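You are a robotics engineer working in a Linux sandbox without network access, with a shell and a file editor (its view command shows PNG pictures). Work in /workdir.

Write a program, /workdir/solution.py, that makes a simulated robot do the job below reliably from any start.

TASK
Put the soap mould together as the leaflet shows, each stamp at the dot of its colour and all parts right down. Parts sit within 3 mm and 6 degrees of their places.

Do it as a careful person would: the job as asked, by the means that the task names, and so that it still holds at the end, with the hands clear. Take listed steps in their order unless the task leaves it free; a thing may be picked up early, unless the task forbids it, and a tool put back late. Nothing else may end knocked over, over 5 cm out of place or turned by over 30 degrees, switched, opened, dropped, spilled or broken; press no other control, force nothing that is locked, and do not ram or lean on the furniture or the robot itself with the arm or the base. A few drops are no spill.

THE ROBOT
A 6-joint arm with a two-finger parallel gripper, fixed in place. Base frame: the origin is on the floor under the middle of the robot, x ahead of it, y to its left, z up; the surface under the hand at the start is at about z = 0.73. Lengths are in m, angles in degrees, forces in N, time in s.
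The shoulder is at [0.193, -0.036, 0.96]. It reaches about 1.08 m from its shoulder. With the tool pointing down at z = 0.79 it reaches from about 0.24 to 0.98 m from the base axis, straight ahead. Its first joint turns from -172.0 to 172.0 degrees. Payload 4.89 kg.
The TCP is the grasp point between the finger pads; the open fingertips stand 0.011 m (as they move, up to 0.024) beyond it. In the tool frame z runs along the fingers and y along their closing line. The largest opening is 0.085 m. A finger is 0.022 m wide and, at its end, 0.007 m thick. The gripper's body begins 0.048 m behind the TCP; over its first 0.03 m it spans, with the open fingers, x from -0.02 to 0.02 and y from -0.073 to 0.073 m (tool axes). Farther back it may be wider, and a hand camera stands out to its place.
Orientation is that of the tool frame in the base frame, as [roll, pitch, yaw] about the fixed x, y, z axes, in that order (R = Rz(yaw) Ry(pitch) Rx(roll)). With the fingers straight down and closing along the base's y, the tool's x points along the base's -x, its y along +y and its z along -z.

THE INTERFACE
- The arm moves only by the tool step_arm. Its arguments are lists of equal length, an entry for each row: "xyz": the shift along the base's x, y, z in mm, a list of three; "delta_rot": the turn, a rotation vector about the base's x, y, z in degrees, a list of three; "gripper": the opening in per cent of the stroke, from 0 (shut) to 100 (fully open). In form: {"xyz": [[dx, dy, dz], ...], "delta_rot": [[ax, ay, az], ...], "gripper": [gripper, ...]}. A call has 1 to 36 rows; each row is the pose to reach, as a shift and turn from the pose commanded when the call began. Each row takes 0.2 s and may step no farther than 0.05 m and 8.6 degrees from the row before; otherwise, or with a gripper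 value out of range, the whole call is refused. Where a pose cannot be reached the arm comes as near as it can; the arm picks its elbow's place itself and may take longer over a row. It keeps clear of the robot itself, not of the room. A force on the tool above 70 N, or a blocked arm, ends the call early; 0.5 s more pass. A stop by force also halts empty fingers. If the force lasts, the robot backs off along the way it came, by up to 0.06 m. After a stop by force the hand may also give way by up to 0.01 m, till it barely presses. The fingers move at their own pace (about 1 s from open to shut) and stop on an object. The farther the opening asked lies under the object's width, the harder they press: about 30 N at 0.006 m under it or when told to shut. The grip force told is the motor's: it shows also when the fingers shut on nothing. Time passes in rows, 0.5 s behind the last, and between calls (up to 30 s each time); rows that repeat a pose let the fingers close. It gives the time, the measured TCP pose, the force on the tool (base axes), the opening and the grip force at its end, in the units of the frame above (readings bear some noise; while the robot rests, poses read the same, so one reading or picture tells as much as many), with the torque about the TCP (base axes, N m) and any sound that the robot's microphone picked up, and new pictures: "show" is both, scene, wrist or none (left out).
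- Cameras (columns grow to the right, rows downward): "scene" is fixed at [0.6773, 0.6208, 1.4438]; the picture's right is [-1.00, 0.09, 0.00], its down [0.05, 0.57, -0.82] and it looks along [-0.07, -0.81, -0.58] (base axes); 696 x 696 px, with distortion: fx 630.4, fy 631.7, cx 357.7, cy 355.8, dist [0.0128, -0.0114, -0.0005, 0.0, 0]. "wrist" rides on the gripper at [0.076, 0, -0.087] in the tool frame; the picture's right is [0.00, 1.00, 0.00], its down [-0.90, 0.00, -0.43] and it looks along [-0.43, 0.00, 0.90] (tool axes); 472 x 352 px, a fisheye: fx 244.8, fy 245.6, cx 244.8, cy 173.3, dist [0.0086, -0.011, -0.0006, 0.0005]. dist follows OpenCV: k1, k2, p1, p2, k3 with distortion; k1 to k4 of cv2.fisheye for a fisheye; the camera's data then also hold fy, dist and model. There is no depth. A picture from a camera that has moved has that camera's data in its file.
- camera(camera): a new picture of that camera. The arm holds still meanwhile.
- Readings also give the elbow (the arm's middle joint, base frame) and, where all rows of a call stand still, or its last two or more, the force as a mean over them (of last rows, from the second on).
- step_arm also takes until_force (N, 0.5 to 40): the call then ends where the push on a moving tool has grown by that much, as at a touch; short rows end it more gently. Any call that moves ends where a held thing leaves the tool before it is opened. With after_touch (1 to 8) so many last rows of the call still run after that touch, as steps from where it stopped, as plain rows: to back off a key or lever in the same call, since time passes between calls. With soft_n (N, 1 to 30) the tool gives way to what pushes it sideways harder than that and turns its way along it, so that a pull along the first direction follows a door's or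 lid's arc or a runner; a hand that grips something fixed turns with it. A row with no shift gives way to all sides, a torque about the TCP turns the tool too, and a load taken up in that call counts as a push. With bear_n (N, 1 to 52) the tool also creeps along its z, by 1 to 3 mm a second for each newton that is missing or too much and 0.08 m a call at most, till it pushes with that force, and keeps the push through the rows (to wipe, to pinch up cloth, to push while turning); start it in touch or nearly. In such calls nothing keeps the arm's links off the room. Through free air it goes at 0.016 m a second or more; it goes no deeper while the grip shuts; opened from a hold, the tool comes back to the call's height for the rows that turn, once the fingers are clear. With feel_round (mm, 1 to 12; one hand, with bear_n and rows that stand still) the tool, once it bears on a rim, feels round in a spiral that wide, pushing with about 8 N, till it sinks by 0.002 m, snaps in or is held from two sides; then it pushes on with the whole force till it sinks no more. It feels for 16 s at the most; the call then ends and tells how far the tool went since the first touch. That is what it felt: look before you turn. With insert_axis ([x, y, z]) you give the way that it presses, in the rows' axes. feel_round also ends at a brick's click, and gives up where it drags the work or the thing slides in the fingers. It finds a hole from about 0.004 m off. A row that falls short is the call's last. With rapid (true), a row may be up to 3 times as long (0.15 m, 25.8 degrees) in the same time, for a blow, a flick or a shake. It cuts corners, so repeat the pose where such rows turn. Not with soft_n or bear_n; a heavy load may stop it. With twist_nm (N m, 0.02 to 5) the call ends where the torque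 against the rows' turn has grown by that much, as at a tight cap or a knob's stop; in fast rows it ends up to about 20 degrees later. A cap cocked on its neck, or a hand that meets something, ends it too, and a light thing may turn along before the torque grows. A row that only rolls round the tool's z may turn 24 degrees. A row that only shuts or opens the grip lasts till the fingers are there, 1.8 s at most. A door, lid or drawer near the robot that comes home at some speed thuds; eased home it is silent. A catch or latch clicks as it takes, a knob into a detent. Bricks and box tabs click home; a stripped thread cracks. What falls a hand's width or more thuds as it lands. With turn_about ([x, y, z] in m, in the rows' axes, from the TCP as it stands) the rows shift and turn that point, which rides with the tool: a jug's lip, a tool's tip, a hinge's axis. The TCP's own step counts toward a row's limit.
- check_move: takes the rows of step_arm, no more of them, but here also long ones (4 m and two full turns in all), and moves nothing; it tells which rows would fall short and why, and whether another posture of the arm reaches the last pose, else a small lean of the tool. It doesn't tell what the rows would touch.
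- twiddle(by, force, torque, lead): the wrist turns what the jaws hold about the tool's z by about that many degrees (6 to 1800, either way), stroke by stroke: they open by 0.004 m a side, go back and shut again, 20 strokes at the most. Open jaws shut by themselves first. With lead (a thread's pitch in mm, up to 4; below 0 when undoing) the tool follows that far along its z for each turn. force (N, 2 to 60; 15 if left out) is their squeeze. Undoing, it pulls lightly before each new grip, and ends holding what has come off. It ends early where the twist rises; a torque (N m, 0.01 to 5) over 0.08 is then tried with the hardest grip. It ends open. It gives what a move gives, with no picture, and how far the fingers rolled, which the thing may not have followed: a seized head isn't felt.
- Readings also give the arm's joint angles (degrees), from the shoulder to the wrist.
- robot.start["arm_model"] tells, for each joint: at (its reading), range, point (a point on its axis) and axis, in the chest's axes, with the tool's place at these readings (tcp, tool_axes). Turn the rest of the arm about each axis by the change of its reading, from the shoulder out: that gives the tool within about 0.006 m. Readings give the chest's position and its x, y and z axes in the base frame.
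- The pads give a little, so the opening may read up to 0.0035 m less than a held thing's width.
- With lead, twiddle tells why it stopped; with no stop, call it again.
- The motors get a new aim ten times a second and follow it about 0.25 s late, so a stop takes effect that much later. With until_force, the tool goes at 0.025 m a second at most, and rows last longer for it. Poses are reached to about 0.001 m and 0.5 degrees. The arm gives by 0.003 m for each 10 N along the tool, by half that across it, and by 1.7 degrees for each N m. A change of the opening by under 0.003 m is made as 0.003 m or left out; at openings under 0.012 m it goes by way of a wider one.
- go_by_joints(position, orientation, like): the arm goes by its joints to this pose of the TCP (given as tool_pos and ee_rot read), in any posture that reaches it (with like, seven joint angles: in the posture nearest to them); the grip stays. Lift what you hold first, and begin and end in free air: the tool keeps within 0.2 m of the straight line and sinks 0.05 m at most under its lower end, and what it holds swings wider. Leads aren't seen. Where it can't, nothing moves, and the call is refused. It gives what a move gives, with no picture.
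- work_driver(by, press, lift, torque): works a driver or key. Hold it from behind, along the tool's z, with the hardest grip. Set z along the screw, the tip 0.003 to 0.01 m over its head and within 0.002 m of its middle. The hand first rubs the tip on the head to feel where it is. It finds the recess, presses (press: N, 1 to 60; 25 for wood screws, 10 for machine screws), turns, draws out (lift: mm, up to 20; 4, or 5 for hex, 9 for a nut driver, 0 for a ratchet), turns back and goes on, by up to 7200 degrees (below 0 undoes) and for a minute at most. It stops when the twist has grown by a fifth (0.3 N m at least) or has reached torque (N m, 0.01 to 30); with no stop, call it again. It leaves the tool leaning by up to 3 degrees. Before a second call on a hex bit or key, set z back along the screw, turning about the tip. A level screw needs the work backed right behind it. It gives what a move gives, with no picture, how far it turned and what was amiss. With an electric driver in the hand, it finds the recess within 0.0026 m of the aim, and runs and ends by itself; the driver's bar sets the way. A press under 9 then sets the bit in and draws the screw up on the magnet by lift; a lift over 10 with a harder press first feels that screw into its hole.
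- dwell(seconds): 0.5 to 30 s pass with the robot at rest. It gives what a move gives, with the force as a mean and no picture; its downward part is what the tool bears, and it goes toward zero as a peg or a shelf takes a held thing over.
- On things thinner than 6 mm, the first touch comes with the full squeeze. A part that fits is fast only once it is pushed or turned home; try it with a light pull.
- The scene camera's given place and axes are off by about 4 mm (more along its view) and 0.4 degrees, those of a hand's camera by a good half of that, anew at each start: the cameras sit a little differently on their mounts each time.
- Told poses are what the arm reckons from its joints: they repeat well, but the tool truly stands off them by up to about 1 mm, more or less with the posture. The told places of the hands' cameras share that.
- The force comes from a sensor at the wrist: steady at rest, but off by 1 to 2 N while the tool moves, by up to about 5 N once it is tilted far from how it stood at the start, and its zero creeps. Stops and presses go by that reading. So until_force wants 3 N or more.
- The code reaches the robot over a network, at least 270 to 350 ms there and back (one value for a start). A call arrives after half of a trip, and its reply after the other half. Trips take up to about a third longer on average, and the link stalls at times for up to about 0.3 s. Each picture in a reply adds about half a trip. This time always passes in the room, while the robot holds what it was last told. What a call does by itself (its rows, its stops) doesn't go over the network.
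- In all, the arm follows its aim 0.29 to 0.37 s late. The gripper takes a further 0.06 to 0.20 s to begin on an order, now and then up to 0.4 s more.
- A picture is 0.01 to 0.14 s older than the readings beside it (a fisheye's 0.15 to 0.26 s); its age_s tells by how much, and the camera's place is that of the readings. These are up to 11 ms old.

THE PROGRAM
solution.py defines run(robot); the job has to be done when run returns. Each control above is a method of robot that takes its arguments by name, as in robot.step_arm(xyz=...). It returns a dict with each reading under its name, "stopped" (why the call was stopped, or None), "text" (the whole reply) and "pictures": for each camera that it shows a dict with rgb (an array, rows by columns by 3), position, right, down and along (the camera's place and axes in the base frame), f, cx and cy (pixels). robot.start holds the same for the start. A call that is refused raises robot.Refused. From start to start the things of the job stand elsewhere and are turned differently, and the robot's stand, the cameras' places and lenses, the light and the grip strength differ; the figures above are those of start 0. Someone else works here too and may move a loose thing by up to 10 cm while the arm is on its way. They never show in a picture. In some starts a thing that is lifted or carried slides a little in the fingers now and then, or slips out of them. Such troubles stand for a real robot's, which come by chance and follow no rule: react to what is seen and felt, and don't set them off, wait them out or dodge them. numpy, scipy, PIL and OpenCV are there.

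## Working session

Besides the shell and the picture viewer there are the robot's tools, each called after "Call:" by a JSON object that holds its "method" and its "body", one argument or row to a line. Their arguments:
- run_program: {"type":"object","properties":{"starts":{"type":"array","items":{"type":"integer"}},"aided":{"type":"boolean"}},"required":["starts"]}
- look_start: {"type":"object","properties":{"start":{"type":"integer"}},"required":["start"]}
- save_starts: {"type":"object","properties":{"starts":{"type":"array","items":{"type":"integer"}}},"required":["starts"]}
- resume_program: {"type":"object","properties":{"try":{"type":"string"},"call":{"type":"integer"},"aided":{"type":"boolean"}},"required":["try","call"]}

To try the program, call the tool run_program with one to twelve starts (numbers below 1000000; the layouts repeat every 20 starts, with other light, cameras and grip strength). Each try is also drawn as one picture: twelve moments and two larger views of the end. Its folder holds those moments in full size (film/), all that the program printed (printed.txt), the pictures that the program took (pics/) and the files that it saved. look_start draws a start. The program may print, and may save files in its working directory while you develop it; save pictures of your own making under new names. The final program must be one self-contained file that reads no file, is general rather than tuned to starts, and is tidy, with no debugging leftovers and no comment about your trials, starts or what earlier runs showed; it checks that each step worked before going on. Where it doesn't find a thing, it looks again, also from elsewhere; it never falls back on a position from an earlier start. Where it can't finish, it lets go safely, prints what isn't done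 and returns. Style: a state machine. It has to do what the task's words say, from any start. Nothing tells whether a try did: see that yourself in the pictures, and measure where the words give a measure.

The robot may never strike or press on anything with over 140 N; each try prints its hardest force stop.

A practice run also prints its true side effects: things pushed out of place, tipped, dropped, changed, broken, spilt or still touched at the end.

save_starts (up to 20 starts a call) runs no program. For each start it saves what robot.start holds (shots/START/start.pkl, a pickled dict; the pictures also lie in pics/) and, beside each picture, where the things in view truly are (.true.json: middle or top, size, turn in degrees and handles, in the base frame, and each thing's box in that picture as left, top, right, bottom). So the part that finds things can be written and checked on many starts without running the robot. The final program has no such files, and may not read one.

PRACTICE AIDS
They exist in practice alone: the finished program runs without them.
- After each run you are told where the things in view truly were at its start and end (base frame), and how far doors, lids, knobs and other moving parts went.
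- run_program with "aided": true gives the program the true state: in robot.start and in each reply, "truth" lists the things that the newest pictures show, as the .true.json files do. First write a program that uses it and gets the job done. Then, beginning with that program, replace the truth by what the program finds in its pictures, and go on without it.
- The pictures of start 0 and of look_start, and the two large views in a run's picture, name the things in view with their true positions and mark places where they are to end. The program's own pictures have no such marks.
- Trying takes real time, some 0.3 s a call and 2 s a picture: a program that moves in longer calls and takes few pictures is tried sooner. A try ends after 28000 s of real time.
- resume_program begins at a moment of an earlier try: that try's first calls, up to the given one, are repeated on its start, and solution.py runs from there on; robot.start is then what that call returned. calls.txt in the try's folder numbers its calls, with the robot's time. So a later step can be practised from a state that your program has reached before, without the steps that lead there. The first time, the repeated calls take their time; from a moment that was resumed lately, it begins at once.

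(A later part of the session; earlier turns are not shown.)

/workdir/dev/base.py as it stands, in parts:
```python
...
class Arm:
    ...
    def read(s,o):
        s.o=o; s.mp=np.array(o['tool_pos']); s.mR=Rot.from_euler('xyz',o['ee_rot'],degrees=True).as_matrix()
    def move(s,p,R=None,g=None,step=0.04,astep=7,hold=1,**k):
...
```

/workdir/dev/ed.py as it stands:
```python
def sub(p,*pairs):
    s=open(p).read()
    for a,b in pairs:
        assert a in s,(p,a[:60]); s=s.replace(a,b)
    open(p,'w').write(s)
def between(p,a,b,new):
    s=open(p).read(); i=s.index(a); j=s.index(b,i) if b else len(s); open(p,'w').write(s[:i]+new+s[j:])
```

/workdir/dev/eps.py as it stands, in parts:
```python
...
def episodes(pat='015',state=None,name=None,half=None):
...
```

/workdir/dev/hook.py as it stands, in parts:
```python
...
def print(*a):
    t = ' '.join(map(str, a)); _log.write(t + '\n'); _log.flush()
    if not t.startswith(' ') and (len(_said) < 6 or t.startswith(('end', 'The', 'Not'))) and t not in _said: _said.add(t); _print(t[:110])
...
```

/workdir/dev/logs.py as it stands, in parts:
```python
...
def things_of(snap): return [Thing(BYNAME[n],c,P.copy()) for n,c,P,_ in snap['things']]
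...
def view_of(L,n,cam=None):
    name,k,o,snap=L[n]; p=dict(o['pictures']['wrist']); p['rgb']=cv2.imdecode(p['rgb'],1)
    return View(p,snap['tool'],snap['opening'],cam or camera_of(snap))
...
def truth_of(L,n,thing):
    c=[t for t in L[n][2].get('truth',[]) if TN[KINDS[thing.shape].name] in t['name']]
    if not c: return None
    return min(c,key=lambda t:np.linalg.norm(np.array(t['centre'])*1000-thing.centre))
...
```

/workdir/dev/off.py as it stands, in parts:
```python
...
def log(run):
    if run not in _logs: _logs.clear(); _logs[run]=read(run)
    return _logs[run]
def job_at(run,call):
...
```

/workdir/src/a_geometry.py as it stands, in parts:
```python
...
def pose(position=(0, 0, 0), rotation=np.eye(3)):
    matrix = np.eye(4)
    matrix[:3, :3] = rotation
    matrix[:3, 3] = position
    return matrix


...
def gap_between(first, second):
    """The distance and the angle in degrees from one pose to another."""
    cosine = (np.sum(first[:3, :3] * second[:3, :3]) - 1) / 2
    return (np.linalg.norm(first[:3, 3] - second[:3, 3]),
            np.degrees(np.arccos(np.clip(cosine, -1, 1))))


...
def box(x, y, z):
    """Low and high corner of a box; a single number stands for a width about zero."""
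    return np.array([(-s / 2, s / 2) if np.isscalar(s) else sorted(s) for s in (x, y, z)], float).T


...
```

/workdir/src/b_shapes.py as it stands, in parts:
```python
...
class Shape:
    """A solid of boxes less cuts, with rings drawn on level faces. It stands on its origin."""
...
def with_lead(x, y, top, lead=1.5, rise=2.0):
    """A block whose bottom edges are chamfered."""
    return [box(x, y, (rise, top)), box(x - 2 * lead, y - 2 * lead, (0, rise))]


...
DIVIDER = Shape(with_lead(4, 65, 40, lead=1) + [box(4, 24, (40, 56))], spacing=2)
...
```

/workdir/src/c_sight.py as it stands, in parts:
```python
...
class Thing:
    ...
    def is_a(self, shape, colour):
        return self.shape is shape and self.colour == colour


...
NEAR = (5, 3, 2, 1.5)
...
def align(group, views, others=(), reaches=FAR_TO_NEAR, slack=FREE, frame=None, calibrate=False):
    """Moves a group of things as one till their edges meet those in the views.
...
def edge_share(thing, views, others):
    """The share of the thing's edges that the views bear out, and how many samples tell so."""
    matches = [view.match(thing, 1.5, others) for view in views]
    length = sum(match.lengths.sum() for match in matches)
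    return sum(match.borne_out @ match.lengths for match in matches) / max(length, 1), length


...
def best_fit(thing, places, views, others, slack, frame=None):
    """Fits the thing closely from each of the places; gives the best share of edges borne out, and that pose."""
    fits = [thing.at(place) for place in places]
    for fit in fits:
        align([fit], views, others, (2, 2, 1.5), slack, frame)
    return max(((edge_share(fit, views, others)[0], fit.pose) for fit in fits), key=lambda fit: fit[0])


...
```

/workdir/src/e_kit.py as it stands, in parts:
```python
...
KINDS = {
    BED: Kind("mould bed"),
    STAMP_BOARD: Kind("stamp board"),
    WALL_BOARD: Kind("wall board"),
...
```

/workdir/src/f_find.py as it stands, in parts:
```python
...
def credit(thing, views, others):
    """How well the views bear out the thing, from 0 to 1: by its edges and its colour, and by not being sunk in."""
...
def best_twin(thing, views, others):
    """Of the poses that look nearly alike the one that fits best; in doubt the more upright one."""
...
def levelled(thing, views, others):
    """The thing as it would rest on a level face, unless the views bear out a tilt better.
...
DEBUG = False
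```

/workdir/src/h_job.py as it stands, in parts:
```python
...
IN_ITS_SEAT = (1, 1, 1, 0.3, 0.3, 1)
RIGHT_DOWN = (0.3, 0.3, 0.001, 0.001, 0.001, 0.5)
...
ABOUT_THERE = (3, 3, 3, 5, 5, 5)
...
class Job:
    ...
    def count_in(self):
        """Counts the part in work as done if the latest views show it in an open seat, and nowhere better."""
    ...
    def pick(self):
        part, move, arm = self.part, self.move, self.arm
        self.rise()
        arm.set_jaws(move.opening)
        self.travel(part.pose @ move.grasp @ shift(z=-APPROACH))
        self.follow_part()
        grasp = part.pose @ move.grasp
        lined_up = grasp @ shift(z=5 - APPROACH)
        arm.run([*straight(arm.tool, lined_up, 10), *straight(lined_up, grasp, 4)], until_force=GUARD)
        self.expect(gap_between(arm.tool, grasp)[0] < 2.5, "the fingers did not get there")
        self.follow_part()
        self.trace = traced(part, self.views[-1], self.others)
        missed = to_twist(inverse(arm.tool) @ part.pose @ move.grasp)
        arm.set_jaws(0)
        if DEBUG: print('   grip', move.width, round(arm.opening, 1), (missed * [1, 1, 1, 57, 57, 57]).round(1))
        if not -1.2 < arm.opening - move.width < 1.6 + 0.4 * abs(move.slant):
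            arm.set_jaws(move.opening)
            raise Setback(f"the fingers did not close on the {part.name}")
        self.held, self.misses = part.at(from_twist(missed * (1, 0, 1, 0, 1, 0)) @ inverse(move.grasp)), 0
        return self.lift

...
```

```bash
cd /workdir && sed -n 288,322p src/h_job.py; cat src/e_kit.py; cat dev/t_inl.py; cat dev/off.py
```

```text
    def follow_part(self):
        """Makes sure with a new view that the part in work lies where it did, and refines its pose."""
        self.views.append(self.look())
        if DEBUG: print('   near', np.array([edge_share(self.part, self.views[-1:], self.others)[0], colour_share(self.part, self.views[-1:], self.others)[0]]))
        if confirmed(self.part, self.views[-1:], self.others, RIGHT_THERE, least=0.12) is None:
            raise Setback(f"the {self.part.name} is not where it was")
        self.measure_part((3, 2, 1.5), RIGHT_THERE)

    def follow_hold(self, slants=(0,)):
        """Takes a view; the held part counts as unmoved unless that clearly shows it slid or swung in the fingers."""
        view, seen = self.look(), Thing(self.trace, self.held.colour, self.load.pose)
        if edge_share(seen, [view], self.mould)[0] < 0.8:
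            motion = motion_in_hand(seen, self.arm.tool @ between_pads(self.move.width), slants, view, self.mould)
            self.held.pose = inverse(self.arm.tool) @ motion @ seen.pose
        return view

    def follow_both(self):
        """Takes a view of the held part over the bed and refines the place of either; says if the bed is there."""
        return self.follow_bed([self.follow_hold()], [self.load], (5, 5, 0.001, 0.001, 0.001, 3))

    def check_seats(self, views):
        """Counts those parts as loose again that the views show out of place, or not at all."""
        for seat in self.seats:
            if not seat.part or seat.doubts >= 2:
                continue
            others, near = [thing for thing in self.mould if thing is not seat.part], views_of(seat.part, views)
            seen = confirmed(seat.part, near, others, IN_ITS_SEAT, least=0.35)
            share, count = colour_share(seat.part, near, others)
            if DEBUG and (share < 0.25 or seen and np.any(seat.misfit(seen, self.bed) > (1.5, 1.5, 2))): print('   seat', seat.name, seen and seat.misfit(seen, self.bed), round(share, 2))
            if count > 40 and share < 0.08 or seen and np.any(seat.misfit(seen, self.bed) > UNSEATED):
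                print(f"the {seat.name} may not sit right")
                self.loose.append(seat.part)
                seat.part, seat.doubts = None, seat.doubts + 1

    def gather(self, search, shape, colour, count, earlier):


# ---------------------------------------------------------------- the kit

TABLE_Z = 730.0
STAND, FLIPPED, ON_X, ON_Y = np.eye(4), turn("x", 180), turn("y", 90), turn("x", 90)
ON_EITHER_X, ON_EITHER_Y = (ON_X, ON_X.T), (ON_Y, ON_Y.T)
HALF_TURNS = (STAND, turn("z", 180))


def about(height, rotation):
    """A turn about a point on the z axis."""
    return shift(z=height) @ rotation @ shift(z=-height)


@dataclass
class Kind:
    name: str
    rests: tuple = (STAND,)        # the ways it may be found lying
    twins: tuple = ()              # turns that leave it looking nearly the same
    stands: tuple = ()             # the ways it may be set down on the table
    grips: tuple = ()              # blocks of it that the jaws may take, and across which axis
    symmetries: tuple = HALF_TURNS
    entry: float = 0.0             # how deep it goes into its seat
    berth: tuple = (0, 0, 0)       # how far it keeps aside, off its neighbours, till it is nearly there
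    weight: float = 0.2


KINDS = {
    BED: Kind("mould bed"),
    STAMP_BOARD: Kind("stamp board"),
    WALL_BOARD: Kind("wall board"),
    STAMP: Kind("stamp", (STAND, ON_X, ON_Y), [about(10, FLIPPED)],
                (STAND, *ON_EITHER_X, FLIPPED), [(box(42, 54, (5.5, 14)), axis) for axis in (1, 0)],
                entry=5),
    LONG_WALL: Kind("long wall", (STAND, ON_Y), [about(22.5, turn(axis, 180)) for axis in "xyz"],
                    (STAND, *ON_EITHER_X, *ON_EITHER_Y), [(LONG_WALL.bounds, 1), (LONG_WALL.bounds, 2)],
                    symmetries=(STAND,), entry=5, berth=(0, -2, 0), weight=1.5),
    SHORT_WALL: Kind("short wall", (STAND, ON_X, ON_Y), [about(20, FLIPPED)],
                     (STAND, *ON_EITHER_Y, *ON_EITHER_X), [(SHORT_WALL.bounds, axis) for axis in range(3)],
                     entry=40),
    DIVIDER: Kind("divider", (STAND, ON_X, ON_Y, FLIPPED), (), ON_EITHER_X,
                  [(box(4, 24, (20, 56)), 0), (DIVIDER.solids[0], 0),
                   (DIVIDER.solids[0], 1), (DIVIDER.solids[2], 1)], entry=40),
    YOKE: Kind("yoke", (STAND, ON_X, ON_Y, FLIPPED), [about(27, turn("y", angle)) for angle in (90, 180, 270)],
               (STAND, *ON_EITHER_Y, *ON_EITHER_X), [(box(12, 94, (22, 32)), axis) for axis in (0, 2)],
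               entry=22, weight=1.0),
    PIN: Kind("pin", (STAND, ON_Y), (), (ON_Y,),
              [(box(16.8, 10, (53.5, 69)), 0), (box(5.6, 7, (25, 53)), 0), (box(6, 6, (0, 71)), 2)],
              symmetries=[turn("z", angle) for angle in range(0, 360, 30)], entry=53.5),
}
STAMP_COLOURS = ("purple", "green", "yellow", "pink")
KIT = [(LONG_WALL, "wood", 2), *((STAMP, colour, 1) for colour in STAMP_COLOURS),
       (SHORT_WALL, "wood", 2), (YOKE, "yellow", 2), (PIN, "red", 4), (DIVIDER, "white", 3)]
RACK_PLACES = ([(DIVIDER, shift(x, 50, BOARD_TOP)) for x in (-65, 0, 65)]
               + [(PIN, shift(x, 130, BOARD_TOP)) for x in (-81, -27, 27, 81)])


def name_of(shape, colour):
    return (colour + " " if shape is STAMP else "") + KINDS[shape].name


@dataclass(eq=False)
class Seat:
    """A part's place on the bed, and the step of the leaflet that fills it."""
    step: int
    shape: Shape
    colour: str
    place: np.ndarray
    part: Thing = None
    doubts: int = 0
    askew: bool = False

    @property
    def name(self):
        return name_of(self.shape, self.colour)

    def poses(self, bed):
        return bed.pose @ self.place @ np.array(KINDS[self.shape].symmetries)

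    def nearest(self, part, bed):
        """The pose in this seat that is turned least from the part's."""
        return min(self.poses(bed), key=lambda place: gap_between(part.pose, place)[1])

    def misfit(self, part, bed):
        """How far the part is from this seat: aside (mm), too high at its worst corner (mm), turned (degrees)."""
        place = self.nearest(part, bed)
        offsets = apply(part.pose, corners(self.shape.bounds)) - apply(place, corners(self.shape.bounds))
        tilt = np.degrees(np.arccos(min(part.pose[2, 2], 1)))
        return np.array([np.linalg.norm(offsets.mean(0)[:2]), offsets[:, 2].max(),
                         tilt if self.shape is PIN else gap_between(part.pose, place)[1]])


def leaflet(dots):
    """The seats in the leaflet's order, given the colours of the dots along the bed."""
    wall_top = GROOVE_FLOOR + LONG_WALL.size[2]
    steps = [
        [(STAMP, colour, shift(x, 0, GROOVE_FLOOR)) for x, colour in zip(POCKETS, dots)],
        [(LONG_WALL, "wood", turn("z", angle) @ shift(0, -GROOVE_Y, GROOVE_FLOOR)) for angle in (180, 0)],
        [(PIN, "red", shift(x, y, wall_top - KINDS[PIN].entry))
         for y in (GROOVE_Y, -GROOVE_Y) for x in (-HOLE_X, HOLE_X)],
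        [(SHORT_WALL, "wood", shift(x, 0, BED_TOP)) for x in (-END_X, END_X)],
        [(DIVIDER, "white", shift(x, 0, BED_TOP)) for x in SLOTS],
        [(YOKE, "yellow", shift(x, 0, wall_top - KINDS[YOKE].entry)) for x in (-END_X, END_X)],
    ]
    return [Seat(number, *seat) for number, step in enumerate(steps) for seat in step]
import sys
exec(open('/workdir/dev/off.py').read())
for run in ('021_start81','021_start85','021_start86','021_start89','020_start74'):
    L=log(run); out=[]
    for n in range(2,len(L)-1):
        name,k,o,s=L[n]
        if name=='step_arm' and s['held'] is not None and s['state']=='lift' and 'until_force' in k:
            job=job_at(run,n); tool=job.arm.tool; lift=OVERHEAD-job.hand.least(lowest,tool[None])[0]; t0=time.time()
            top=job.space().raised(tool,tool[2,3]+lift,job.hand); f=lambda T:job.table.read(job.table.inside,apply(T,job.held.centre))
            if f(tool)<145: out.append(f"{job.part.name[-9:]}:{f(tool):.0f}->{f(top):.0f}({np.linalg.norm((top-tool)[:2,3]):.0f},{time.time()-t0:.1f}s)")
    print(run,*out)
run='021_start82'; L=log(run)
job=job_at(run,673); p=job.part; V=[view_of(L,n,job.camera) for n in (675,677)]
align([p],V,job.others,(8,6,*NEAR),ABOUT_THERE); q=best_twin(levelled(p,V,job.others),V,job.others); print(credit(p,V,job.others),credit(q,V,job.others),q.centre,q.pose[2,:3],truth_of(L,677,q))
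job=job_at(run,695); job.views=[view_of(L,n,job.camera) for n in (696,699,701)]; DEBUG=True; print(job.count_in(),job.part and job.part.pose[2,:3])
"""job_at(run,call): a Job restored offline from a log"""
exec(open('/workdir/dev/logs.py').read())
import os,time
_logs={}
def log(run):
    if run not in _logs: _logs.clear(); _logs[run]=read(run)
    return _logs[run]
def job_at(run,call):
    L=log(run); snap=L[call+1][3]
    class R: start=L[0]; Refused=RuntimeError
    job=Job(R()); st=[c for c in L[1:call+1] if c[0]=='step_arm'][-1]; job.arm._read(st[2]); job.arm.jaws=st[1]['gripper'][-1]*.85
    job.camera.mount=snap['mount']; job.camera.balance(snap['grey'])
    fn=f'/workdir/runs/{run}/table2.pkl'; fn=fn if os.path.exists(fn) else fn.replace('table2','table')
    job.table=Table.__new__(Table); job.table.__dict__=pickle.load(open(fn,'rb')); job.frame=job.table.frame
    T=things_of(snap); job.bed=T[0]; k=min(i for i,t in enumerate(T) if t.colour=='board')
    job.boards=[t for t in T if t.colour=='board']; job.loose=[t for t in T[k:] if t.colour!='board']
    last=[t for t in L[-2][3]['things'] if t[0]=='stamp']; B=L[-2][3]['things'][0][2]
    job.seats=leaflet([t[1] for t in sorted(last,key=lambda t:(inverse(B)@t[2])[0,3])])
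    for t in T[1:k]: min((s for s in job.seats if t.is_a(s.shape,s.colour)),key=lambda s:s.misfit(t,job.bed)[0]).part=t
    job.part=next((t for t,r in zip(T,snap['things']) if r[3]),None)
    if snap['held'] is not None: job.held=job.part.at(snap['held'])
    return job
def lean(P): return round(np.degrees(np.arccos(np.clip(-P[2,2],-1,1))))
def tell(job,p):
    job.part=p; t0=time.time(); m=job.planner().first_move(p)
    print(p.name,p.centre.round(),'up',p.pose[2,:3].round(1),'yaw',round(heading(p.pose)),*(['NONE takes',[len(g.costs) for g in job.planner().takes(p)]] if not m else [round(m.cost,1),'seat' if m.seat else 'TABLE',lean(p.pose@m.grasp),lean(m.target@m.grasp),'grasp at',m.grasp[:3,3].round(),'w',m.width,'slant',m.slant,'to',m.target[:3,3].round(),m.target[2,:3].round()]),'%.1fs'%(time.time()-t0))
    return m
```

```bash
cd /workdir && sed -n 95,172p src/b_shapes.py; cat dev/eps.py; cat dev/mk_insp.py; ls runs; df -h . | tail -1
```

```text
            face[:, axis] = solid[end, axis]
            if np.sort(face[1] - face[0])[1] > 3:
                patches.append(np.broadcast_arrays(grid(face, spacing), np.eye(3)[axis] * (2 * end - 1)))
        points, normals = np.concatenate(patches, 1)
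        buried = np.all((points[:, None] > grown[:, 0] + 0.01) & (points[:, None] < grown[:, 1] - 0.01), 2).any(1)
        return points[~buried], normals[~buried]

    def lines_from(self, eye):
        return self.lines

    def edges(self, eye):
        """The edge samples that the eye sees: point, direction, outward, on the outline, line number."""
        points, along, first, second, numbers = self.lines_from(eye)
        facing = sum((np.sum(normal * (eye - points), 1) > 0) * 1 for normal in (first, second))
        outward = first + second
        seen = np.flatnonzero(facing > 0)
        seen = seen[~screened(points[seen] + 0.03 * outward[seen], eye, self.boxes)]
        return points[seen], along[seen], outward[seen], facing[seen] == 1, numbers[seen]


class Round(Shape):
    """Cylinders (radius, bottom, top) about the z axis; the first is bare metal, the rest is coloured."""

    def __init__(self, cylinders, spacing=1.5):
        super().__init__([box(2 * r, 2 * r, (low, high)) for r, low, high in cylinders], spacing=spacing)
        self.cylinders = cylinders
        self.boxes = self.boxes * (0.7, 0.7, 1)
        coloured = self.solids[1:] * (0.71, 0.71, 1)
        self.skin, self.normals = self.surface(coloured, 0.05, 2 * spacing)
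        self.halo = self.surface(coloured, 7, 2 * spacing)[0]

    def lines_from(self, eye):
        toward = unit(eye * (1, 1, 0))
        side = np.cross(UP, toward)
        lines = []
        for radius, low, high in self.cylinders:
            for sign in (1, -1):
                points = grid(box(0, 0, (low, high)), self.spacing) + sign * radius * side
                lines.append((points, UP, sign * side + toward, sign * side - toward))
            for height, normal in ((low, -UP), (high, UP)):
                points, radial = circle(0, 0, height, radius, self.spacing)
                lines.append((points, np.cross(UP, radial), radial, normal))
        return self._table(lines)


def with_lead(x, y, top, lead=1.5, rise=2.0):
    """A block whose bottom edges are chamfered."""
    return [box(x, y, (rise, top)), box(x - 2 * lead, y - 2 * lead, (0, rise))]


POCKETS = (-72, -24, 24, 72)
SLOTS = (0, -48, 48)
BED_TOP, GROOVE_FLOOR, GROOVE_Y, HOLE_X, END_X, DOT_Y = 22, 17, 36, 124, 100, -55

BED = Shape([box(300, 130, (0, BED_TOP))],
            [box((x - 15.5, x + 15.5), 41, (GROOVE_FLOOR, BED_TOP)) for x in POCKETS]
            + [box(277, (y - 8.5, y + 8.5), (GROOVE_FLOOR, BED_TOP)) for y in (-GROOVE_Y, GROOVE_Y)],
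            [(x, DOT_Y, BED_TOP, 7, 1) for x in POCKETS]
            + [(x, y, GROOVE_FLOOR, 3.5, 1) for x in (-HOLE_X, HOLE_X) for y in (-GROOVE_Y, GROOVE_Y)],
            spacing=4)
STAMP = Shape([box(41.6, 53.6, (6, 14))] + with_lead(30, 40, 6), spacing=2)
LONG_WALL = Shape(with_lead(276, 16, 45),
                  [box((x - 2.5, x + 2.5), (3, 8), (0, 45)) for x in SLOTS]
                  + [box((x - 6.5, x + 6.5), y, (0, 45))
                     for x in (-END_X, END_X) for y in ((3, 8), (-8, -5.5))],
                  [(x, 0, z, 3.5, side) for x in (-HOLE_X, HOLE_X) for z, side in ((0, -1), (45, 1))],
                  spacing=3)
SHORT_WALL = Shape(with_lead(12, 65, 40, lead=2, rise=2.5), spacing=2)
DIVIDER = Shape(with_lead(4, 65, 40, lead=1) + [box(4, 24, (40, 56))], spacing=2)
YOKE = Shape([box(11.6, 93.6, (23.5, 32)), box(8.6, 93.6, (22, 23.5))]
             + [block + (0, y, 0) for y in (-44.3, 44.3) for block in with_lead(11.6, 5, 23.5)], spacing=2)
PIN = Round([(2.8, 2, 53.5), (8.4, 53.5, 68.5), (5.8, 68.5, 71)])
PIN_HEAD = np.array([0, 0, 61.0])
PIN_RESTS = np.array([UP, (0, 0.9945, 0.1045)])     # which way is up when it stands and when it lies
BOARD_TOP = 12
PLATE = box(230, 290, (0, BOARD_TOP))
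STAMP_BOARD = Shape([PLATE, box(170, (10, 90), (BOARD_TOP, 26)), box(200, (118, 142), (BOARD_TOP, 37))], spacing=6)
WALL_BOARD = Shape([PLATE] + [box((75, 95), (y - 40, y + 40), (BOARD_TOP, 24)) for y in (-70, 70)], spacing=6)
exec(open('/workdir/dev/logs.py').read())
def mk(c,cam):
    p=dict(c[2]['pictures']['wrist']); p['rgb']=cv2.imdecode(p['rgb'],1)
    return View(p,c[3]['tool'],c[3]['opening'],cam)
def episodes(pat='015',state=None,name=None,half=None):
    fns=sorted(glob.glob(f'/workdir/dev/insp_{pat}*.pkl'))
    for fn in fns if half is None else fns[half::2]:
        cam=None
        for ep in pickle.load(open(fn,'rb')):
            if state and ep['state'] not in state: continue
            T=things_of(ep['before']); w=[r[3] for r in ep['before']['things']]
            ep['part']=T[w.index(True)] if True in w else None
            if name and (not ep['part'] or KINDS[ep['part'].shape].name not in name): continue
            cam=cam or camera_of(ep['pics'][0][3]); ep['views']=[mk(c,cam) for c in ep['pics']]
            ep['others']=[t for t in T if t is not ep['part']]; ep['bed']=T[0]; ep['mould']=T[:min(i for i,t in enumerate(T) if t.colour=='board')]
            ep['truth']=ep['part'] and truth_of([ep['pics'][-1]],0,ep['part']); ep['tag']=f"{ep['run'][-2:]} {ep['a']}"
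            yield ep
"""collects inspect and verify episodes"""
exec(open('dev/logs.py').read())
import sys,os
for run in sorted(r for r in os.listdir('runs') if r[:3] in sys.argv[1].split(',') and os.path.exists(f'runs/{r}/log0.pkl')):
    L=read(run); out=[]; ep=None
    marks=[(l.split()[1],int(l.split()[3])) for l in open(f'runs/{run}/log.txt') if l.startswith(' >')]
    for (st,a),(_,b) in zip(marks,marks[1:]+[('',len(L)-2)]):
        if st in('inspect','verify','final_check'):
            ns=pics(L,a+1,min(b+1,len(L)-1))
            if ns: out.append(dict(run=run,state=st,a=a,b=b,nums=ns,pics=[L[n] for n in ns],before=L[a+1][3],after=L[min(b+1,len(L)-1)][3]))
    pickle.dump(out,open(f'dev/insp_{run}.pkl','wb')); print(run,len(out))
002_start2
003_start2
004_start0
005_start12
005_start13
005_start15
005_start17
005_start18
005_start3
005_start6
005_start9
006_start0
007_start0
008_start0
008_start1
009_start0
010_start0
011_start0
011_start2
012_start0
012_start1
012_start4
012_start5
013_start0
014_start20
014_start21
014_start22
014_start23
014_start24
014_start25
014_start26
014_start27
014_start28
014_start29
015_start31
015_start32
015_start33
015_start35
015_start37
015_start38
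015_start39
015_start43
015_start46
015_start49
016_start51
016_start52
016_start53
016_start55
016_start57
016_start58
016_start59
016_start63
016_start66
016_start69
017_start0
017_start39
018_start39
019_start39
020_start52
020_start60
020_start64
020_start67
020_start70
020_start72
020_start74
020_start76
020_start78
020_start79
021_start80
021_start81
021_start82
021_start83
021_start85
021_start86
021_start88
021_start89
021_start93
021_start97
022_start86
/dev/vda        252G  4.9G   77G   6% /
```

```bash
cd /workdir && cp -r src dev/src_ctx10 && grep -h "   grip" runs/02[01]_*/log.txt | awk '{print $2, $3}' | sort | uniq -c | sort -k2,2n -k3,3n | awk '{printf "%s:%s(%s) ", $2,$3,$1}'; echo
cat > dev/t_82.py <<'E'
exec(open('/workdir/dev/off.py').read())
run='021_start82'; L=log(run)
job=job_at(run,673); p=job.part; V=[view_of(L,n,job.camera) for n in (675,677)]
align([p],V,job.others,(8,6,*NEAR),ABOUT_THERE); q=best_twin(levelled(p,V,job.others),V,job.others); print(credit(p,V,job.others),credit(q,V,job.others),q.centre,q.pose[2,:3],truth_of(L,677,q))
job=job_at(run,695); job.views=[view_of(L,n,job.camera) for n in (696,699,701)]; DEBUG=True; print(job.count_in(),job.part and job.part.pose[2,:3])
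E
time python3 dev/t_82.py
```

```text
4.0:3.8(3) 4.0:3.9(3) 4.0:4.0(24) 4.0:4.1(25) 10.0:9.9(2) 12.0:10.4(1) 12.0:11.8(4) 12.0:11.9(6) 12.0:12.0(40) 12.0:12.1(22) 12.0:12.2(5) 12.0:12.3(1) 12.0:12.5(1) 16.0:15.9(9) 16.0:16.0(24) 16.0:16.1(6) 16.8:16.6(9) 16.8:16.7(12) 16.8:16.8(51) 16.8:17.2(1) 24.0:25.9(1) 40.0:40.1(1) 42.0:41.8(1) 42.0:41.9(2) 42.0:42.0(14) 42.0:42.1(2) 42.0:42.2(1) 42.0:42.4(1) 45.0:44.8(2) 45.0:44.9(1) 45.0:45.2(1) 54.0:0.0(1) 54.0:53.8(4) 54.0:53.9(7) 54.0:54.0(43) 54.0:54.1(13) 54.0:54.5(2) 65.0:64.7(2) 65.0:64.8(6) 65.0:65.1(1) 65.0:65.3(4) 
0.49497004068694833 0.6802242808334299 [ 603.74 -286.65  799.45] [-1.   -0.   -0.04] {'name': 'brass yoke', 'centre': [0.604, -0.287, 0.798], 'size': [0.012, 0.094, 0.032], 'yaw': 137.0, 'tilt': 90, 'foot_top_z': [0.792, 0.804]}
   sits 0.48 [0.75 0.   0.06] rival 0.74 [10.77 35.18 89.96] col 0.91
False [-1.   -0.01  0.  ]
real	0m4.748s
user	0m5.880s
sys	0m0.136s
```

```bash
cd /workdir && cat src/f_find.py
```

```text
# ---------------------------------------------------------------- finding things

def disc(radius):
    return cv2.getStructuringElement(cv2.MORPH_ELLIPSE, (2 * radius + 1, 2 * radius + 1))


def colour_map(view, colours):
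    smooth = cv2.GaussianBlur(view.rgb, (0, 0), 0.7)
    return sum(view.camera.chance(colour, smooth) for colour in colours)


def vote(views, maps, points):
    """The mean of the views' maps at the points; a single view counts half."""
    total, count = np.zeros(points.shape[:-1], np.float32), 0
    for view, values in zip(views, maps):
        rows, columns, seen = view.locate(points)
        total += values[rows, columns] * seen
        count = count + seen
    return total / np.maximum(count, min(2, len(views)))


class Plan:
    """A grid of level points round a frame's origin."""

    def __init__(self, frame, length, depth, cell):
        self.frame, self.cell = frame, cell
        self.low, self.size = np.array([-length / 2, -depth / 2]), (length // cell, depth // cell)
        self.local = grid(box(length, depth, 0), cell).reshape(*self.size, 3)
        self.points = apply(frame, self.local)

    def read(self, values, points):
        cells = ((apply(inverse(self.frame), points)[..., :2] - self.low) // self.cell).astype(int)
        return values[tuple(np.clip(cells[..., a], 0, self.size[a] - 1) for a in (0, 1))]


class Table(Plan):
    """How far each place lies inside the table top, and how far from the tall things behind the bed."""

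    def __init__(self, frame, views):
        super().__init__(frame, 1800, 1200, 6)
        share = vote(views, [colour_map(view, ("table", "board")) for view in views], self.points)
        under_bed = np.all(abs(self.local[..., :2]) < BED.size[:2] / 2 + 12, -1)
        plain, glimpsed = (ndimage.binary_opening(share > least, disc(2)) | under_bed for least in (0.6, 0.25))
        near = ndimage.binary_propagation(under_bed, mask=ndimage.binary_dilation(plain, disc(9)))
        bare = np.uint8(ndimage.binary_propagation(plain & near, mask=glimpsed))
        top = cv2.fillConvexPoly(np.zeros_like(bare), cv2.convexHull(cv2.findNonZero(bare)), 1) > 0
        low = ndimage.binary_fill_holes(cv2.morphologyEx(bare, cv2.MORPH_CLOSE, disc(14)))
        tall = np.logical_or.accumulate(~low & (self.local[..., 1] > 110), 1)
        self.inside = ndimage.distance_transform_edt(top & ~tall) * self.cell
        self.room = ndimage.distance_transform_edt(~tall) * self.cell

    def mask(self, view):
        """The pixels of a view that have the table top behind them."""
        rows, columns, seen = view.locate(self.points[self.inside > 0])
        mask = np.zeros(view.usable.shape, np.uint8)
        mask[rows[seen], columns[seen]] = 1
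        return cv2.morphologyEx(mask, cv2.MORPH_CLOSE, disc(12))


def flat_places(shape, colours, views, plan, count=1, ground=()):
    """The likeliest level places of a big flat thing, but for a half turn, each with its score."""
    maps = [colour_map(view, colours) - colour_map(view, ground) for view in views]
    seen = vote(views, maps, plan.points + UP * shape.solids[0, 1, 2])
    span = int(np.linalg.norm(shape.size) / 2 / plan.cell) + 6
    offsets = (np.indices((2 * span + 1,) * 2).transpose(1, 2, 0) - span) * plan.cell
    yaws, scores, places = range(0, 180, 3), [], []
    for yaw in yaws:
        beyond = np.max(abs(offsets @ turn("z", yaw)[:2, :2]) - shape.size[:2] / 2, -1)
        inner, outer = beyond < 0, (beyond > 0) & (beyond < 25)
        scores.append(cv2.filter2D(seen, -1, np.float32(inner / inner.sum() - outer / outer.sum())))
    scores = np.array(scores)
    for _ in range(count):
        yaw, row, column = np.unravel_index(scores.argmax(), scores.shape)
        places.append((scores.max(), plan.frame @ shift(*plan.local[row, column]) @ turn("z", yaws[yaw])))
        scores[:, np.linalg.norm(plan.local - plan.local[row, column], axis=-1) < shape.size[:2].min()] = -1
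    return places


def find_boards(views, table, known):
    """The two boards, told apart by their racks."""
    fits = []
    for _, place in flat_places(WALL_BOARD, ("board",), views, table, 2, ground=("table",)):
        tries = [Thing(shape, "board", place @ half) for shape in (STAMP_BOARD, WALL_BOARD) for half in HALF_TURNS]
        near = views_of(tries[0], views)
        for board in tries * bool(near):
            align([board], near, known, slack=LEVEL)
        fits.append([(credit(board, near, known), board) for board in tries])
    pairs = [pair for pair in itertools.product(*fits) if pair[0][1].shape is not pair[1][1].shape]
    return [board for worth, board in max(pairs, key=lambda pair: pair[0][0] + pair[1][0]) if worth > 0.05]


def read_dots(bed, views):
    """How well the bed's dots match the stamps' colours, and in which order they do so best."""
    spots = apply(bed.pose, [grid(box(6, 6, 0), 2) + (x, DOT_Y, BED_TOP) for x in POCKETS])
    hues = unit(np.array([np.mean(TINTS[colour][:2], 0) for colour in STAMP_COLOURS]))
    likeness, count = np.zeros((4, 4)), np.full((4, 1), 1e-9)
    for view in views:
        rows, columns, seen = view.locate(spots)
        tints = tint(view.rgb[rows, columns].mean(1), view.camera.grey)
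        weights = seen.all(1)[:, None] * np.linalg.norm(tints, axis=1, keepdims=True)
        likeness, count = likeness + weights * (unit(tints) @ hues.T), count + weights
    return max((np.mean((likeness / count)[range(4), order]), [STAMP_COLOURS[i] for i in order])
               for order in itertools.permutations(range(4)))


def views_of(thing, views, count=5):
    """The nearest views that show a good part of the thing."""
    points = apply(thing.pose, thing.shape.skin[::7])
    showing = [view for view in views if view.locate(points)[2].mean() > 0.35]
    return sorted(showing, key=lambda view: np.linalg.norm(view.pose[:3, 3] - thing.centre))[:count]


def plates(things):
    return [thing for thing in things if thing.colour == "board"]


def credit(thing, views, others):
    """How well the views bear out the thing, from 0 to 1: by its edges and its colour, and by not being sunk in."""
    gaps = [box_gaps((inverse(board.pose) @ thing.pose)[None], thing.shape.solids, board.shape.solids[:1])[0]
            for board in plates(others)]
    sunk = -min([lowest(thing.pose[None], thing.shape.solids)[0] - TABLE_Z, *gaps])
    return (edge_share(thing, views, others)[0] * colour_share(thing, views, others)[0] ** 2
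            * np.interp(sunk, (5, 12), (1, 0.3)))


def support_gap(thing, others):
    """How far the thing floats above all that could carry it; negative where it sinks in."""
    gaps = [box_gaps((inverse(other.pose) @ thing.pose)[None], thing.shape.solids, other.shape.boxes)[0]
            for other in others]
    return min([lowest(thing.pose[None], thing.shape.solids)[0] - TABLE_Z, *gaps])


def sunk_in(thing, others):
    """How far the thing sinks into what carries it, beyond what a good fit may be off."""
    return np.clip(-support_gap(thing, others) - 1.5, 0, 4)


def pin_pose(head, way):
    """The pose of a pin whose shaft points that way from its head."""
    across = unit(np.cross(way, UP) + (1e-6, 0, 0))
    return pose(head, np.c_[across, np.cross(across, way), -way]) @ shift(*-PIN_HEAD)


def shaft_poses(pin, views, others, count=3):
    """The pin as it is, and turned about its head to where the views show something like its shaft."""
    head = apply(pin.pose, PIN_HEAD)
    rises = np.linspace(-1, 1, 6000)
    around = np.arange(len(rises)) * np.pi * (3 - np.sqrt(5))
    ways = np.c_[np.sqrt(1 - rises ** 2)[:, None] * np.c_[np.cos(around), np.sin(around)], rises]
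    ways = ways[(rises < 0.5) & (head[2] + PIN_HEAD[2] * rises > TABLE_Z - 2)]
    points = head + ways[:, None] * np.arange(15, 58, 3.5)[:, None]
    total, number = 0, 0
    for view in views:
        side = unit(np.cross(ways[:, None], points - view.pose[:3, 3]))
        picture = cv2.GaussianBlur(np.float32(view.rgb), (0, 0), 0.6)
        left, *inside, right = (blend(picture, view.pixels(apply(inverse(view.pose), points + side * offset)))
                                for offset in (-4.6, -1.5, 0, 1.5, 4.6))
        ridge = np.minimum(*(np.linalg.norm(np.array(inside) - flank, axis=-1) for flank in (left, right))).mean(0)
        seen = view.shows(points.reshape(-1, 3), others).reshape(ridge.shape)
        total, number = total + np.sum(seen * ridge / (ridge + 12), 1), number + seen.sum(1)
    scores = total / np.maximum(number, 0.6 * len(views) * points.shape[1])
    poses = [pin_pose(head, -pin.pose[:3, 2])]
    for _ in range(count):
        way = ways[scores.argmax()]
        scores[ways @ way > 0.97] = 0
        poses.append(pin_pose(head, way))
    return poses


def best_twin(thing, views, others):
    """Of the poses that look nearly alike the one that fits best; in doubt the more upright one."""
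    poses = [thing.pose @ twin for twin in (STAND, *KINDS[thing.shape].twins)]
    twins = [thing.at(place) for place in (shaft_poses(thing, views, others) if thing.shape is PIN else poses)]
    for twin in twins:
        align([twin], views, others, NEAR)
    return max(twins, key=lambda twin: credit(twin, views, others) + 0.05 * twin.pose[2, 2]
               - 0.06 * sunk_in(twin, others))


def slots_checked(wall, views, others):
    """The long wall or its half-turned twin, whichever explains more edges than chance would."""
    fits = [wall.at(wall.pose @ half) for half in HALF_TURNS]
    for fit in fits:
        align([fit], views, others, NEAR)
    shares, counts = np.array([edge_share(fit, views, others) for fit in fits]).T
    if DEBUG: print('   slots', shares, counts.round(), round(np.diff((shares - 0.3) * counts)[0] / max(counts.max(), 1), 2))
    return wall.at(wall.pose @ HALF_TURNS[np.argmax((shares - 0.3) * counts)])


def righted(thing, upward, views, others):
    """The thing turned till that direction points up, and fitted so."""
    frame = shift(*thing.heart)
    righting = pose(rotation=Rotation.align_vectors(UP, upward)[0].as_matrix())
    level = thing.at(frame @ righting @ inverse(frame) @ thing.pose)
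    align([level], views, others, (3, 3, 2, 1.5), (2, 2, 2, 0.03, 0.03, 2), frame)
    return level


def levelled(thing, views, others):
    """The thing as it would rest on a level face, unless the views bear out a tilt better.

    They have to do so clearly where the level thing would lie right on the table or on a board.
    """
    rests = PIN_RESTS if thing.shape is PIN else np.vstack([np.eye(3), -np.eye(3)])
    upward = max(rests @ thing.pose[:3, :3].T, key=lambda way: way[2])
    if upward[2] < np.cos(np.radians(20)):
        return thing
    level = righted(thing, upward, views, others)
    hinges = [shift(*level.heart) @ turn("z", bearing) for bearing in range(0, 360, 60) if thing.shape is not PIN]
    fits = [level.at(hinge @ turn("x", 9) @ inverse(hinge) @ level.pose) for hinge in hinges]
    for fit in fits:
        align([fit], views, others, (3, 2, 1.5))
    tilted = max([thing, *fits], key=lambda fit: credit(fit, views, others) - 0.04 * sunk_in(fit, others))
    height = lowest(level.pose[None], level.shape.solids)[0] - TABLE_Z
    off = max(abs(support_gap(level, others)), min(abs(height), abs(height - BOARD_TOP)))
    enough = np.interp(off, (1.5, 3), (0.75, 0.97)) * credit(tilted, views, others)
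    return level if credit(level, views, others) > enough else tilted


def is_known(thing, others):
    return any(other.shape is thing.shape and np.linalg.norm(other.heart - thing.heart) < 9 for other in others)


def confirmed(thing, views, others, slack, least=0.28):
    """The thing with its pose refined if the views show it about where it is expected, else None."""
    thing, views = thing.at(thing.pose), views_of(thing, views)
    if not views or is_known(thing, others):
        return None
    align([thing], views, others, NEAR, slack)
    return thing if credit(thing, views, others) > least else None


class Search:
    """Finds things of known shape where several views agree on their colour."""
    FINE, HEIGHT = 2.5, 102

    def __init__(self, views, table, random):
        self.views, self.table, self.random, self.wanted = views, table, random, table.inside > 0
        heights = np.arange(table.cell / 2, self.HEIGHT, table.cell)
        self.voxels = np.float32(table.points[self.wanted][:, None] + heights[:, None] * UP)
        self.ground = [colour_map(view, ("table", "board", "bed")) for view in views]
        self.on_table = [table.mask(view) for view in views]
        self.pixels = []
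        for view in views:
            rows, columns, seen = view.locate(self.voxels)
            self.pixels.append(np.int32(np.where(seen, rows * view.rgb.shape[1] + columns, -1)))
        self.count = np.maximum(sum(np.uint8(pixels >= 0) for pixels in self.pixels), 2)

    def _maps(self, colour, known):
        """For each view: positive where the colour is not yet accounted for, negative on the ground."""
        maps = []
        for view, ground, on_table in zip(self.views, self.ground, self.on_table):
            taken = 1 - on_table if colour in ("wood", "white", "red") else np.zeros_like(on_table)
            for thing in known:
                if thing.colour == colour:
                    view.paint(taken, thing)
            maps.append(np.where(cv2.dilate(taken, disc(2)), 0, colour_map(view, (colour,)) - ground))
        return maps

    def _clusters(self, maps):
        """Groups of voxels that most views see in the colour, the weightiest first."""
        votes = sum(np.append(cv2.dilate(values, disc(1)), 0)[pixels]
                    for values, pixels in zip(maps, self.pixels)) / self.count
        hull = np.zeros((*self.wanted.shape, votes.shape[1]), bool)
        hull[self.wanted] = votes > 0.45
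        labels = ndimage.label(hull, np.ones((3, 3, 3)))[0][self.wanted]
        weights = np.bincount(labels.ravel(), np.maximum(votes, 0).ravel() ** 3)[1:]
        return [self.voxels[labels == label + 1] for label in np.argsort(-weights)[:6] if weights[label] > 3]

    def _climb(self, shape, rest, level, seeds, low, volume):
        """Random search for the pose that puts the shape's skin in the voted volume and its halo outside."""
        middle = shape.skin.mean(0)
        samples = np.float32(np.vstack([self.random.choice(shape.skin, 80), self.random.choice(shape.halo, 60)])
                             - middle)
        swing = (abs(rest[2, :3]) if level else 1) * 2 / np.sqrt(np.sum(shape.size ** 2) - shape.size ** 2)
        centres = self.random.choice(seeds, 2500) + self.random.normal(0, 2, (2500, 3))
        turns = Rotation.from_euler("z", self.random.uniform(0, 7, (2500, 1))).as_matrix() @ rest[:3, :3]
        for spread in (6, 5, 4, 3, 2.5, 2, 1.5, 1, 0.7, 0):
            below = (turns[:, 2] @ (corners(shape.solids) - middle).T).min(1)
            centres[:, 2] = np.maximum(centres[:, 2], TABLE_Z - below)
            cells = (samples @ np.float32(transposed(turns)) + np.float32(centres - low)[:, None]) / self.FINE
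            values = volume.take(np.ravel_multi_index(np.int32(cells).T, volume.shape, mode="clip"))
            scores = values[:80].mean(0) - 0.4 * np.maximum(values[80:], 0).mean(0)
            best = np.repeat(np.argsort(-scores)[:30], 10)
            nudge = self.random.normal(0, spread, (300, 6)) * (np.arange(300) % 10 > 0)[:, None]
            centres = centres[best] + nudge[:, :3] * 0.7
            turns = turns[best] @ Rotation.from_rotvec(nudge[:, 3:] * swing).as_matrix()
        return scores.max(), pose(centres[0], turns[0]) @ shift(*-middle)

    def find(self, shape, colour, known):
        """One more thing of this shape and colour besides the known ones, or None."""
        maps = self._maps(colour, known)
        best, best_credit = None, 0.22
        for seeds in self._clusters(maps):
            bounds = np.array([seeds.min(0) - 15, seeds.max(0) + 15], float)
            counts = np.ceil((bounds[1] - bounds[0]) / self.FINE).astype(int)
            bounds[1] = bounds[0] + counts * self.FINE
            if np.linalg.norm(bounds[1] - bounds[0]) < np.ptp(shape.skin, axis=0).max():
                continue
            points = np.float32(grid(bounds, self.FINE)).reshape(*counts, 3)
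            near = [i for i, view in enumerate(self.views) if view.locate(seeds)[2].any()]
            volume = vote([self.views[i] for i in near], [maps[i] for i in near], points)
            for board in plates(known):
                local, (low, high) = apply(inverse(board.pose), points), board.shape.solids[0]
                volume[np.all((local > low + (3, 3, -99)) & (local < high - 3), -1)] = -1
            guesses = [self._climb(shape, rest, level, seeds, bounds[0], volume)
                       for rest in KINDS[shape].rests for level in (True, False)]
            for score, place in guesses:
                thing = Thing(shape, colour, place)
                views = views_of(thing, self.views)
                if score < max(0.1, 0.75 * max(s for s, _ in guesses)) or len(views) < 2:
                    continue
                align([thing], views, known)
                thing = best_twin(thing, views, known)
                worth = credit(thing, views, known)
                fresh = vote(self.views, maps, apply(thing.pose, shape.skin)).mean()
                if DEBUG: print('   ', KINDS[shape].name, colour, len(seeds), round(score, 2), 'credit', round(worth, 2), 'fresh', round(fresh, 2), thing.centre, thing.pose[2, :3], len(views))
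                if (worth > best_credit and (fresh > 0.25 or worth > 0.5) and support_gap(thing, known) < 12
                        and self.table.read(self.table.room, thing.centre) > 20):
                    best, best_credit = thing, worth
            if best_credit > 0.45:
                break
        return best


DEBUG = False
```

```bash
cd /workdir && python3 dev/mk_insp.py 021 && cat > dev/t_tab.py <<'E'
exec(open('/workdir/dev/eps.py').read())
res={}
n=0
for ep in episodes('020',state=('inspect','verify'),name=('divider',)):
    n+=1
    if n>24: break
    p=things_of(ep['after'])
    p=min((t for t in p if t.shape is DIVIDER),key=lambda t:np.linalg.norm(t.centre-ep['part'].centre))
    for w in (22,24,25,26,27,28):
        sh=Shape(with_lead(4, 65, 40, lead=1) + [box(4, w, (40, 56))], spacing=2); KINDS[sh]=KINDS[DIVIDER]
        t=Thing(sh,'white',p.pose.copy()); align([t],ep['views'],ep['others'],(2,1.5,1.5))
        res.setdefault(w,[]).append(edge_share(t,ep['views'],ep['others'])[0])
print({w:round(float(np.mean(v)),3) for w,v in res.items()})
E
time python3 dev/t_tab.py
```

```text
021_start80 35
021_start81 35
021_start82 38
021_start83 41
021_start85 38
021_start86 9
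021_start88 35
021_start89 38
021_start93 45
021_start97 38
{22: 0.815, 24: 0.848, 25: 0.866, 26: 0.866, 27: 0.84, 28: 0.831}
real	0m15.589s
user	0m17.879s
sys	0m0.196s
```

```bash
cd /workdir && cat > /tmp/e.py <<'E'
exec(open('/workdir/dev/ed.py').read())
sub('src/b_shapes.py',("[box(4, 24, (40, 56))]","[box(4, 26, (40, 56))]"))
sub('src/e_kit.py',("box(4, 24, (20, 56))","box(4, 26, (20, 56))"))
sub('src/h_job.py',("< 1.6 + 0.4 * abs(move.slant)","< 2.2 + 0.4 * abs(move.slant)"))
E
python3 /tmp/e.py && cat > dev/t_fa.py <<'E'
import sys
exec(open('/workdir/dev/eps.py').read())
half=int(sys.argv[1]); out=[]; out2=[]
for ep in episodes('02',state=('inspect','verify'),name=('stamp','yoke'),half=half):
    part,V,O=ep['part'],ep['views'],ep['others']
    if ep['state']=='verify':
        A=things_of(ep['after']); home=min((t for t in A if t.is_a(part.shape,part.colour)),key=lambda t:np.linalg.norm(t.centre-part.centre))
        O=[t for t in A if t is not home]; home=home.pose
        down=best_fit(part,[home],V,O,RIGHT_DOWN)
        rival=best_fit(part,[home@t for t in KINDS[part.shape].twins],V,O,IN_ITS_SEAT)
        out.append((round(rival[0]-down[0],2),ep['tag'],part.name,round(down[0],2)))
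    else:
        V=V[:2]
        align([part],V,O,(8,6,*NEAR),ABOUT_THERE); l=levelled(part,V,O); q=best_twin(l,V,O)
        tilt=np.degrees(np.arccos(q.pose[2,2].clip(-1,1)))
        tr=ep['truth']
        if tr and (abs(tilt-tr.get('tilt',0))>15 or gap_between(l.pose,q.pose)[1]>30): print(ep['tag'],part.name,round(tilt),'was',l.pose[2,2].round(2),tr)
        out2.append(1)
print(len(out2),len(out),sorted(out)[::-1][:6])
E
(time python3 dev/t_fa.py 0 > /tmp/a0 2>&1 &) ; time python3 dev/t_fa.py 1 > /tmp/a1 2>&1; sleep 15; cat /tmp/a0 /tmp/a1
```

```text
64 277 yellow stamp 89 was 0.0 {'name': 'yellow soap stamp', 'centre': [0.547, -0.317, 0.737], 'size': [0.042, 0.054, 0.014], 'yaw': -132.0, 'tilt': 0, 'foot_top_z': [0.73, 0.744]}
82 193 pink stamp 23 was -0.92 {'name': 'pink soap stamp', 'centre': [0.21, -0.373, 0.744], 'size': [0.042, 0.054, 0.014], 'yaw': -140.0, 'tilt': 23, 'foot_top_z': [0.727, 0.762]}
82 673 yoke 93 was 0.97 {'name': 'brass yoke', 'centre': [0.604, -0.287, 0.798], 'size': [0.012, 0.094, 0.032], 'yaw': 137.0, 'tilt': 90, 'foot_top_z': [0.792, 0.804]}
76 59 [(np.float64(0.24), '82 695', 'yoke', np.float64(0.5)), (np.float64(-0.0), '93 878', 'yoke', np.float64(0.53)), (np.float64(-0.07), '93 908', 'yoke', np.float64(0.6)), (np.float64(-0.07), '82 625', 'yoke', np.float64(0.65)), (np.float64(-0.1), '88 558', 'yoke', np.float64(0.71)), (np.float64(-0.1), '78 617', 'yoke', np.float64(0.71))]
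66 50 [(np.float64(-0.06), '79 592', 'yoke', np.float64(0.64)), (np.float64(-0.07), '79 678', 'yoke', np.float64(0.68)), (np.float64(-0.07), '67 563', 'yoke', np.float64(0.68)), (np.float64(-0.09), '97 646', 'yoke', np.float64(0.71)), (np.float64(-0.09), '81 563', 'yoke', np.float64(0.66)), (np.float64(-0.1), '76 583', 'yoke', np.float64(0.7))]
real	1m5.614s
user	1m3.406s
sys	0m0.272s

real	1m11.199s
user	1m10.245s
sys	0m0.218s
```

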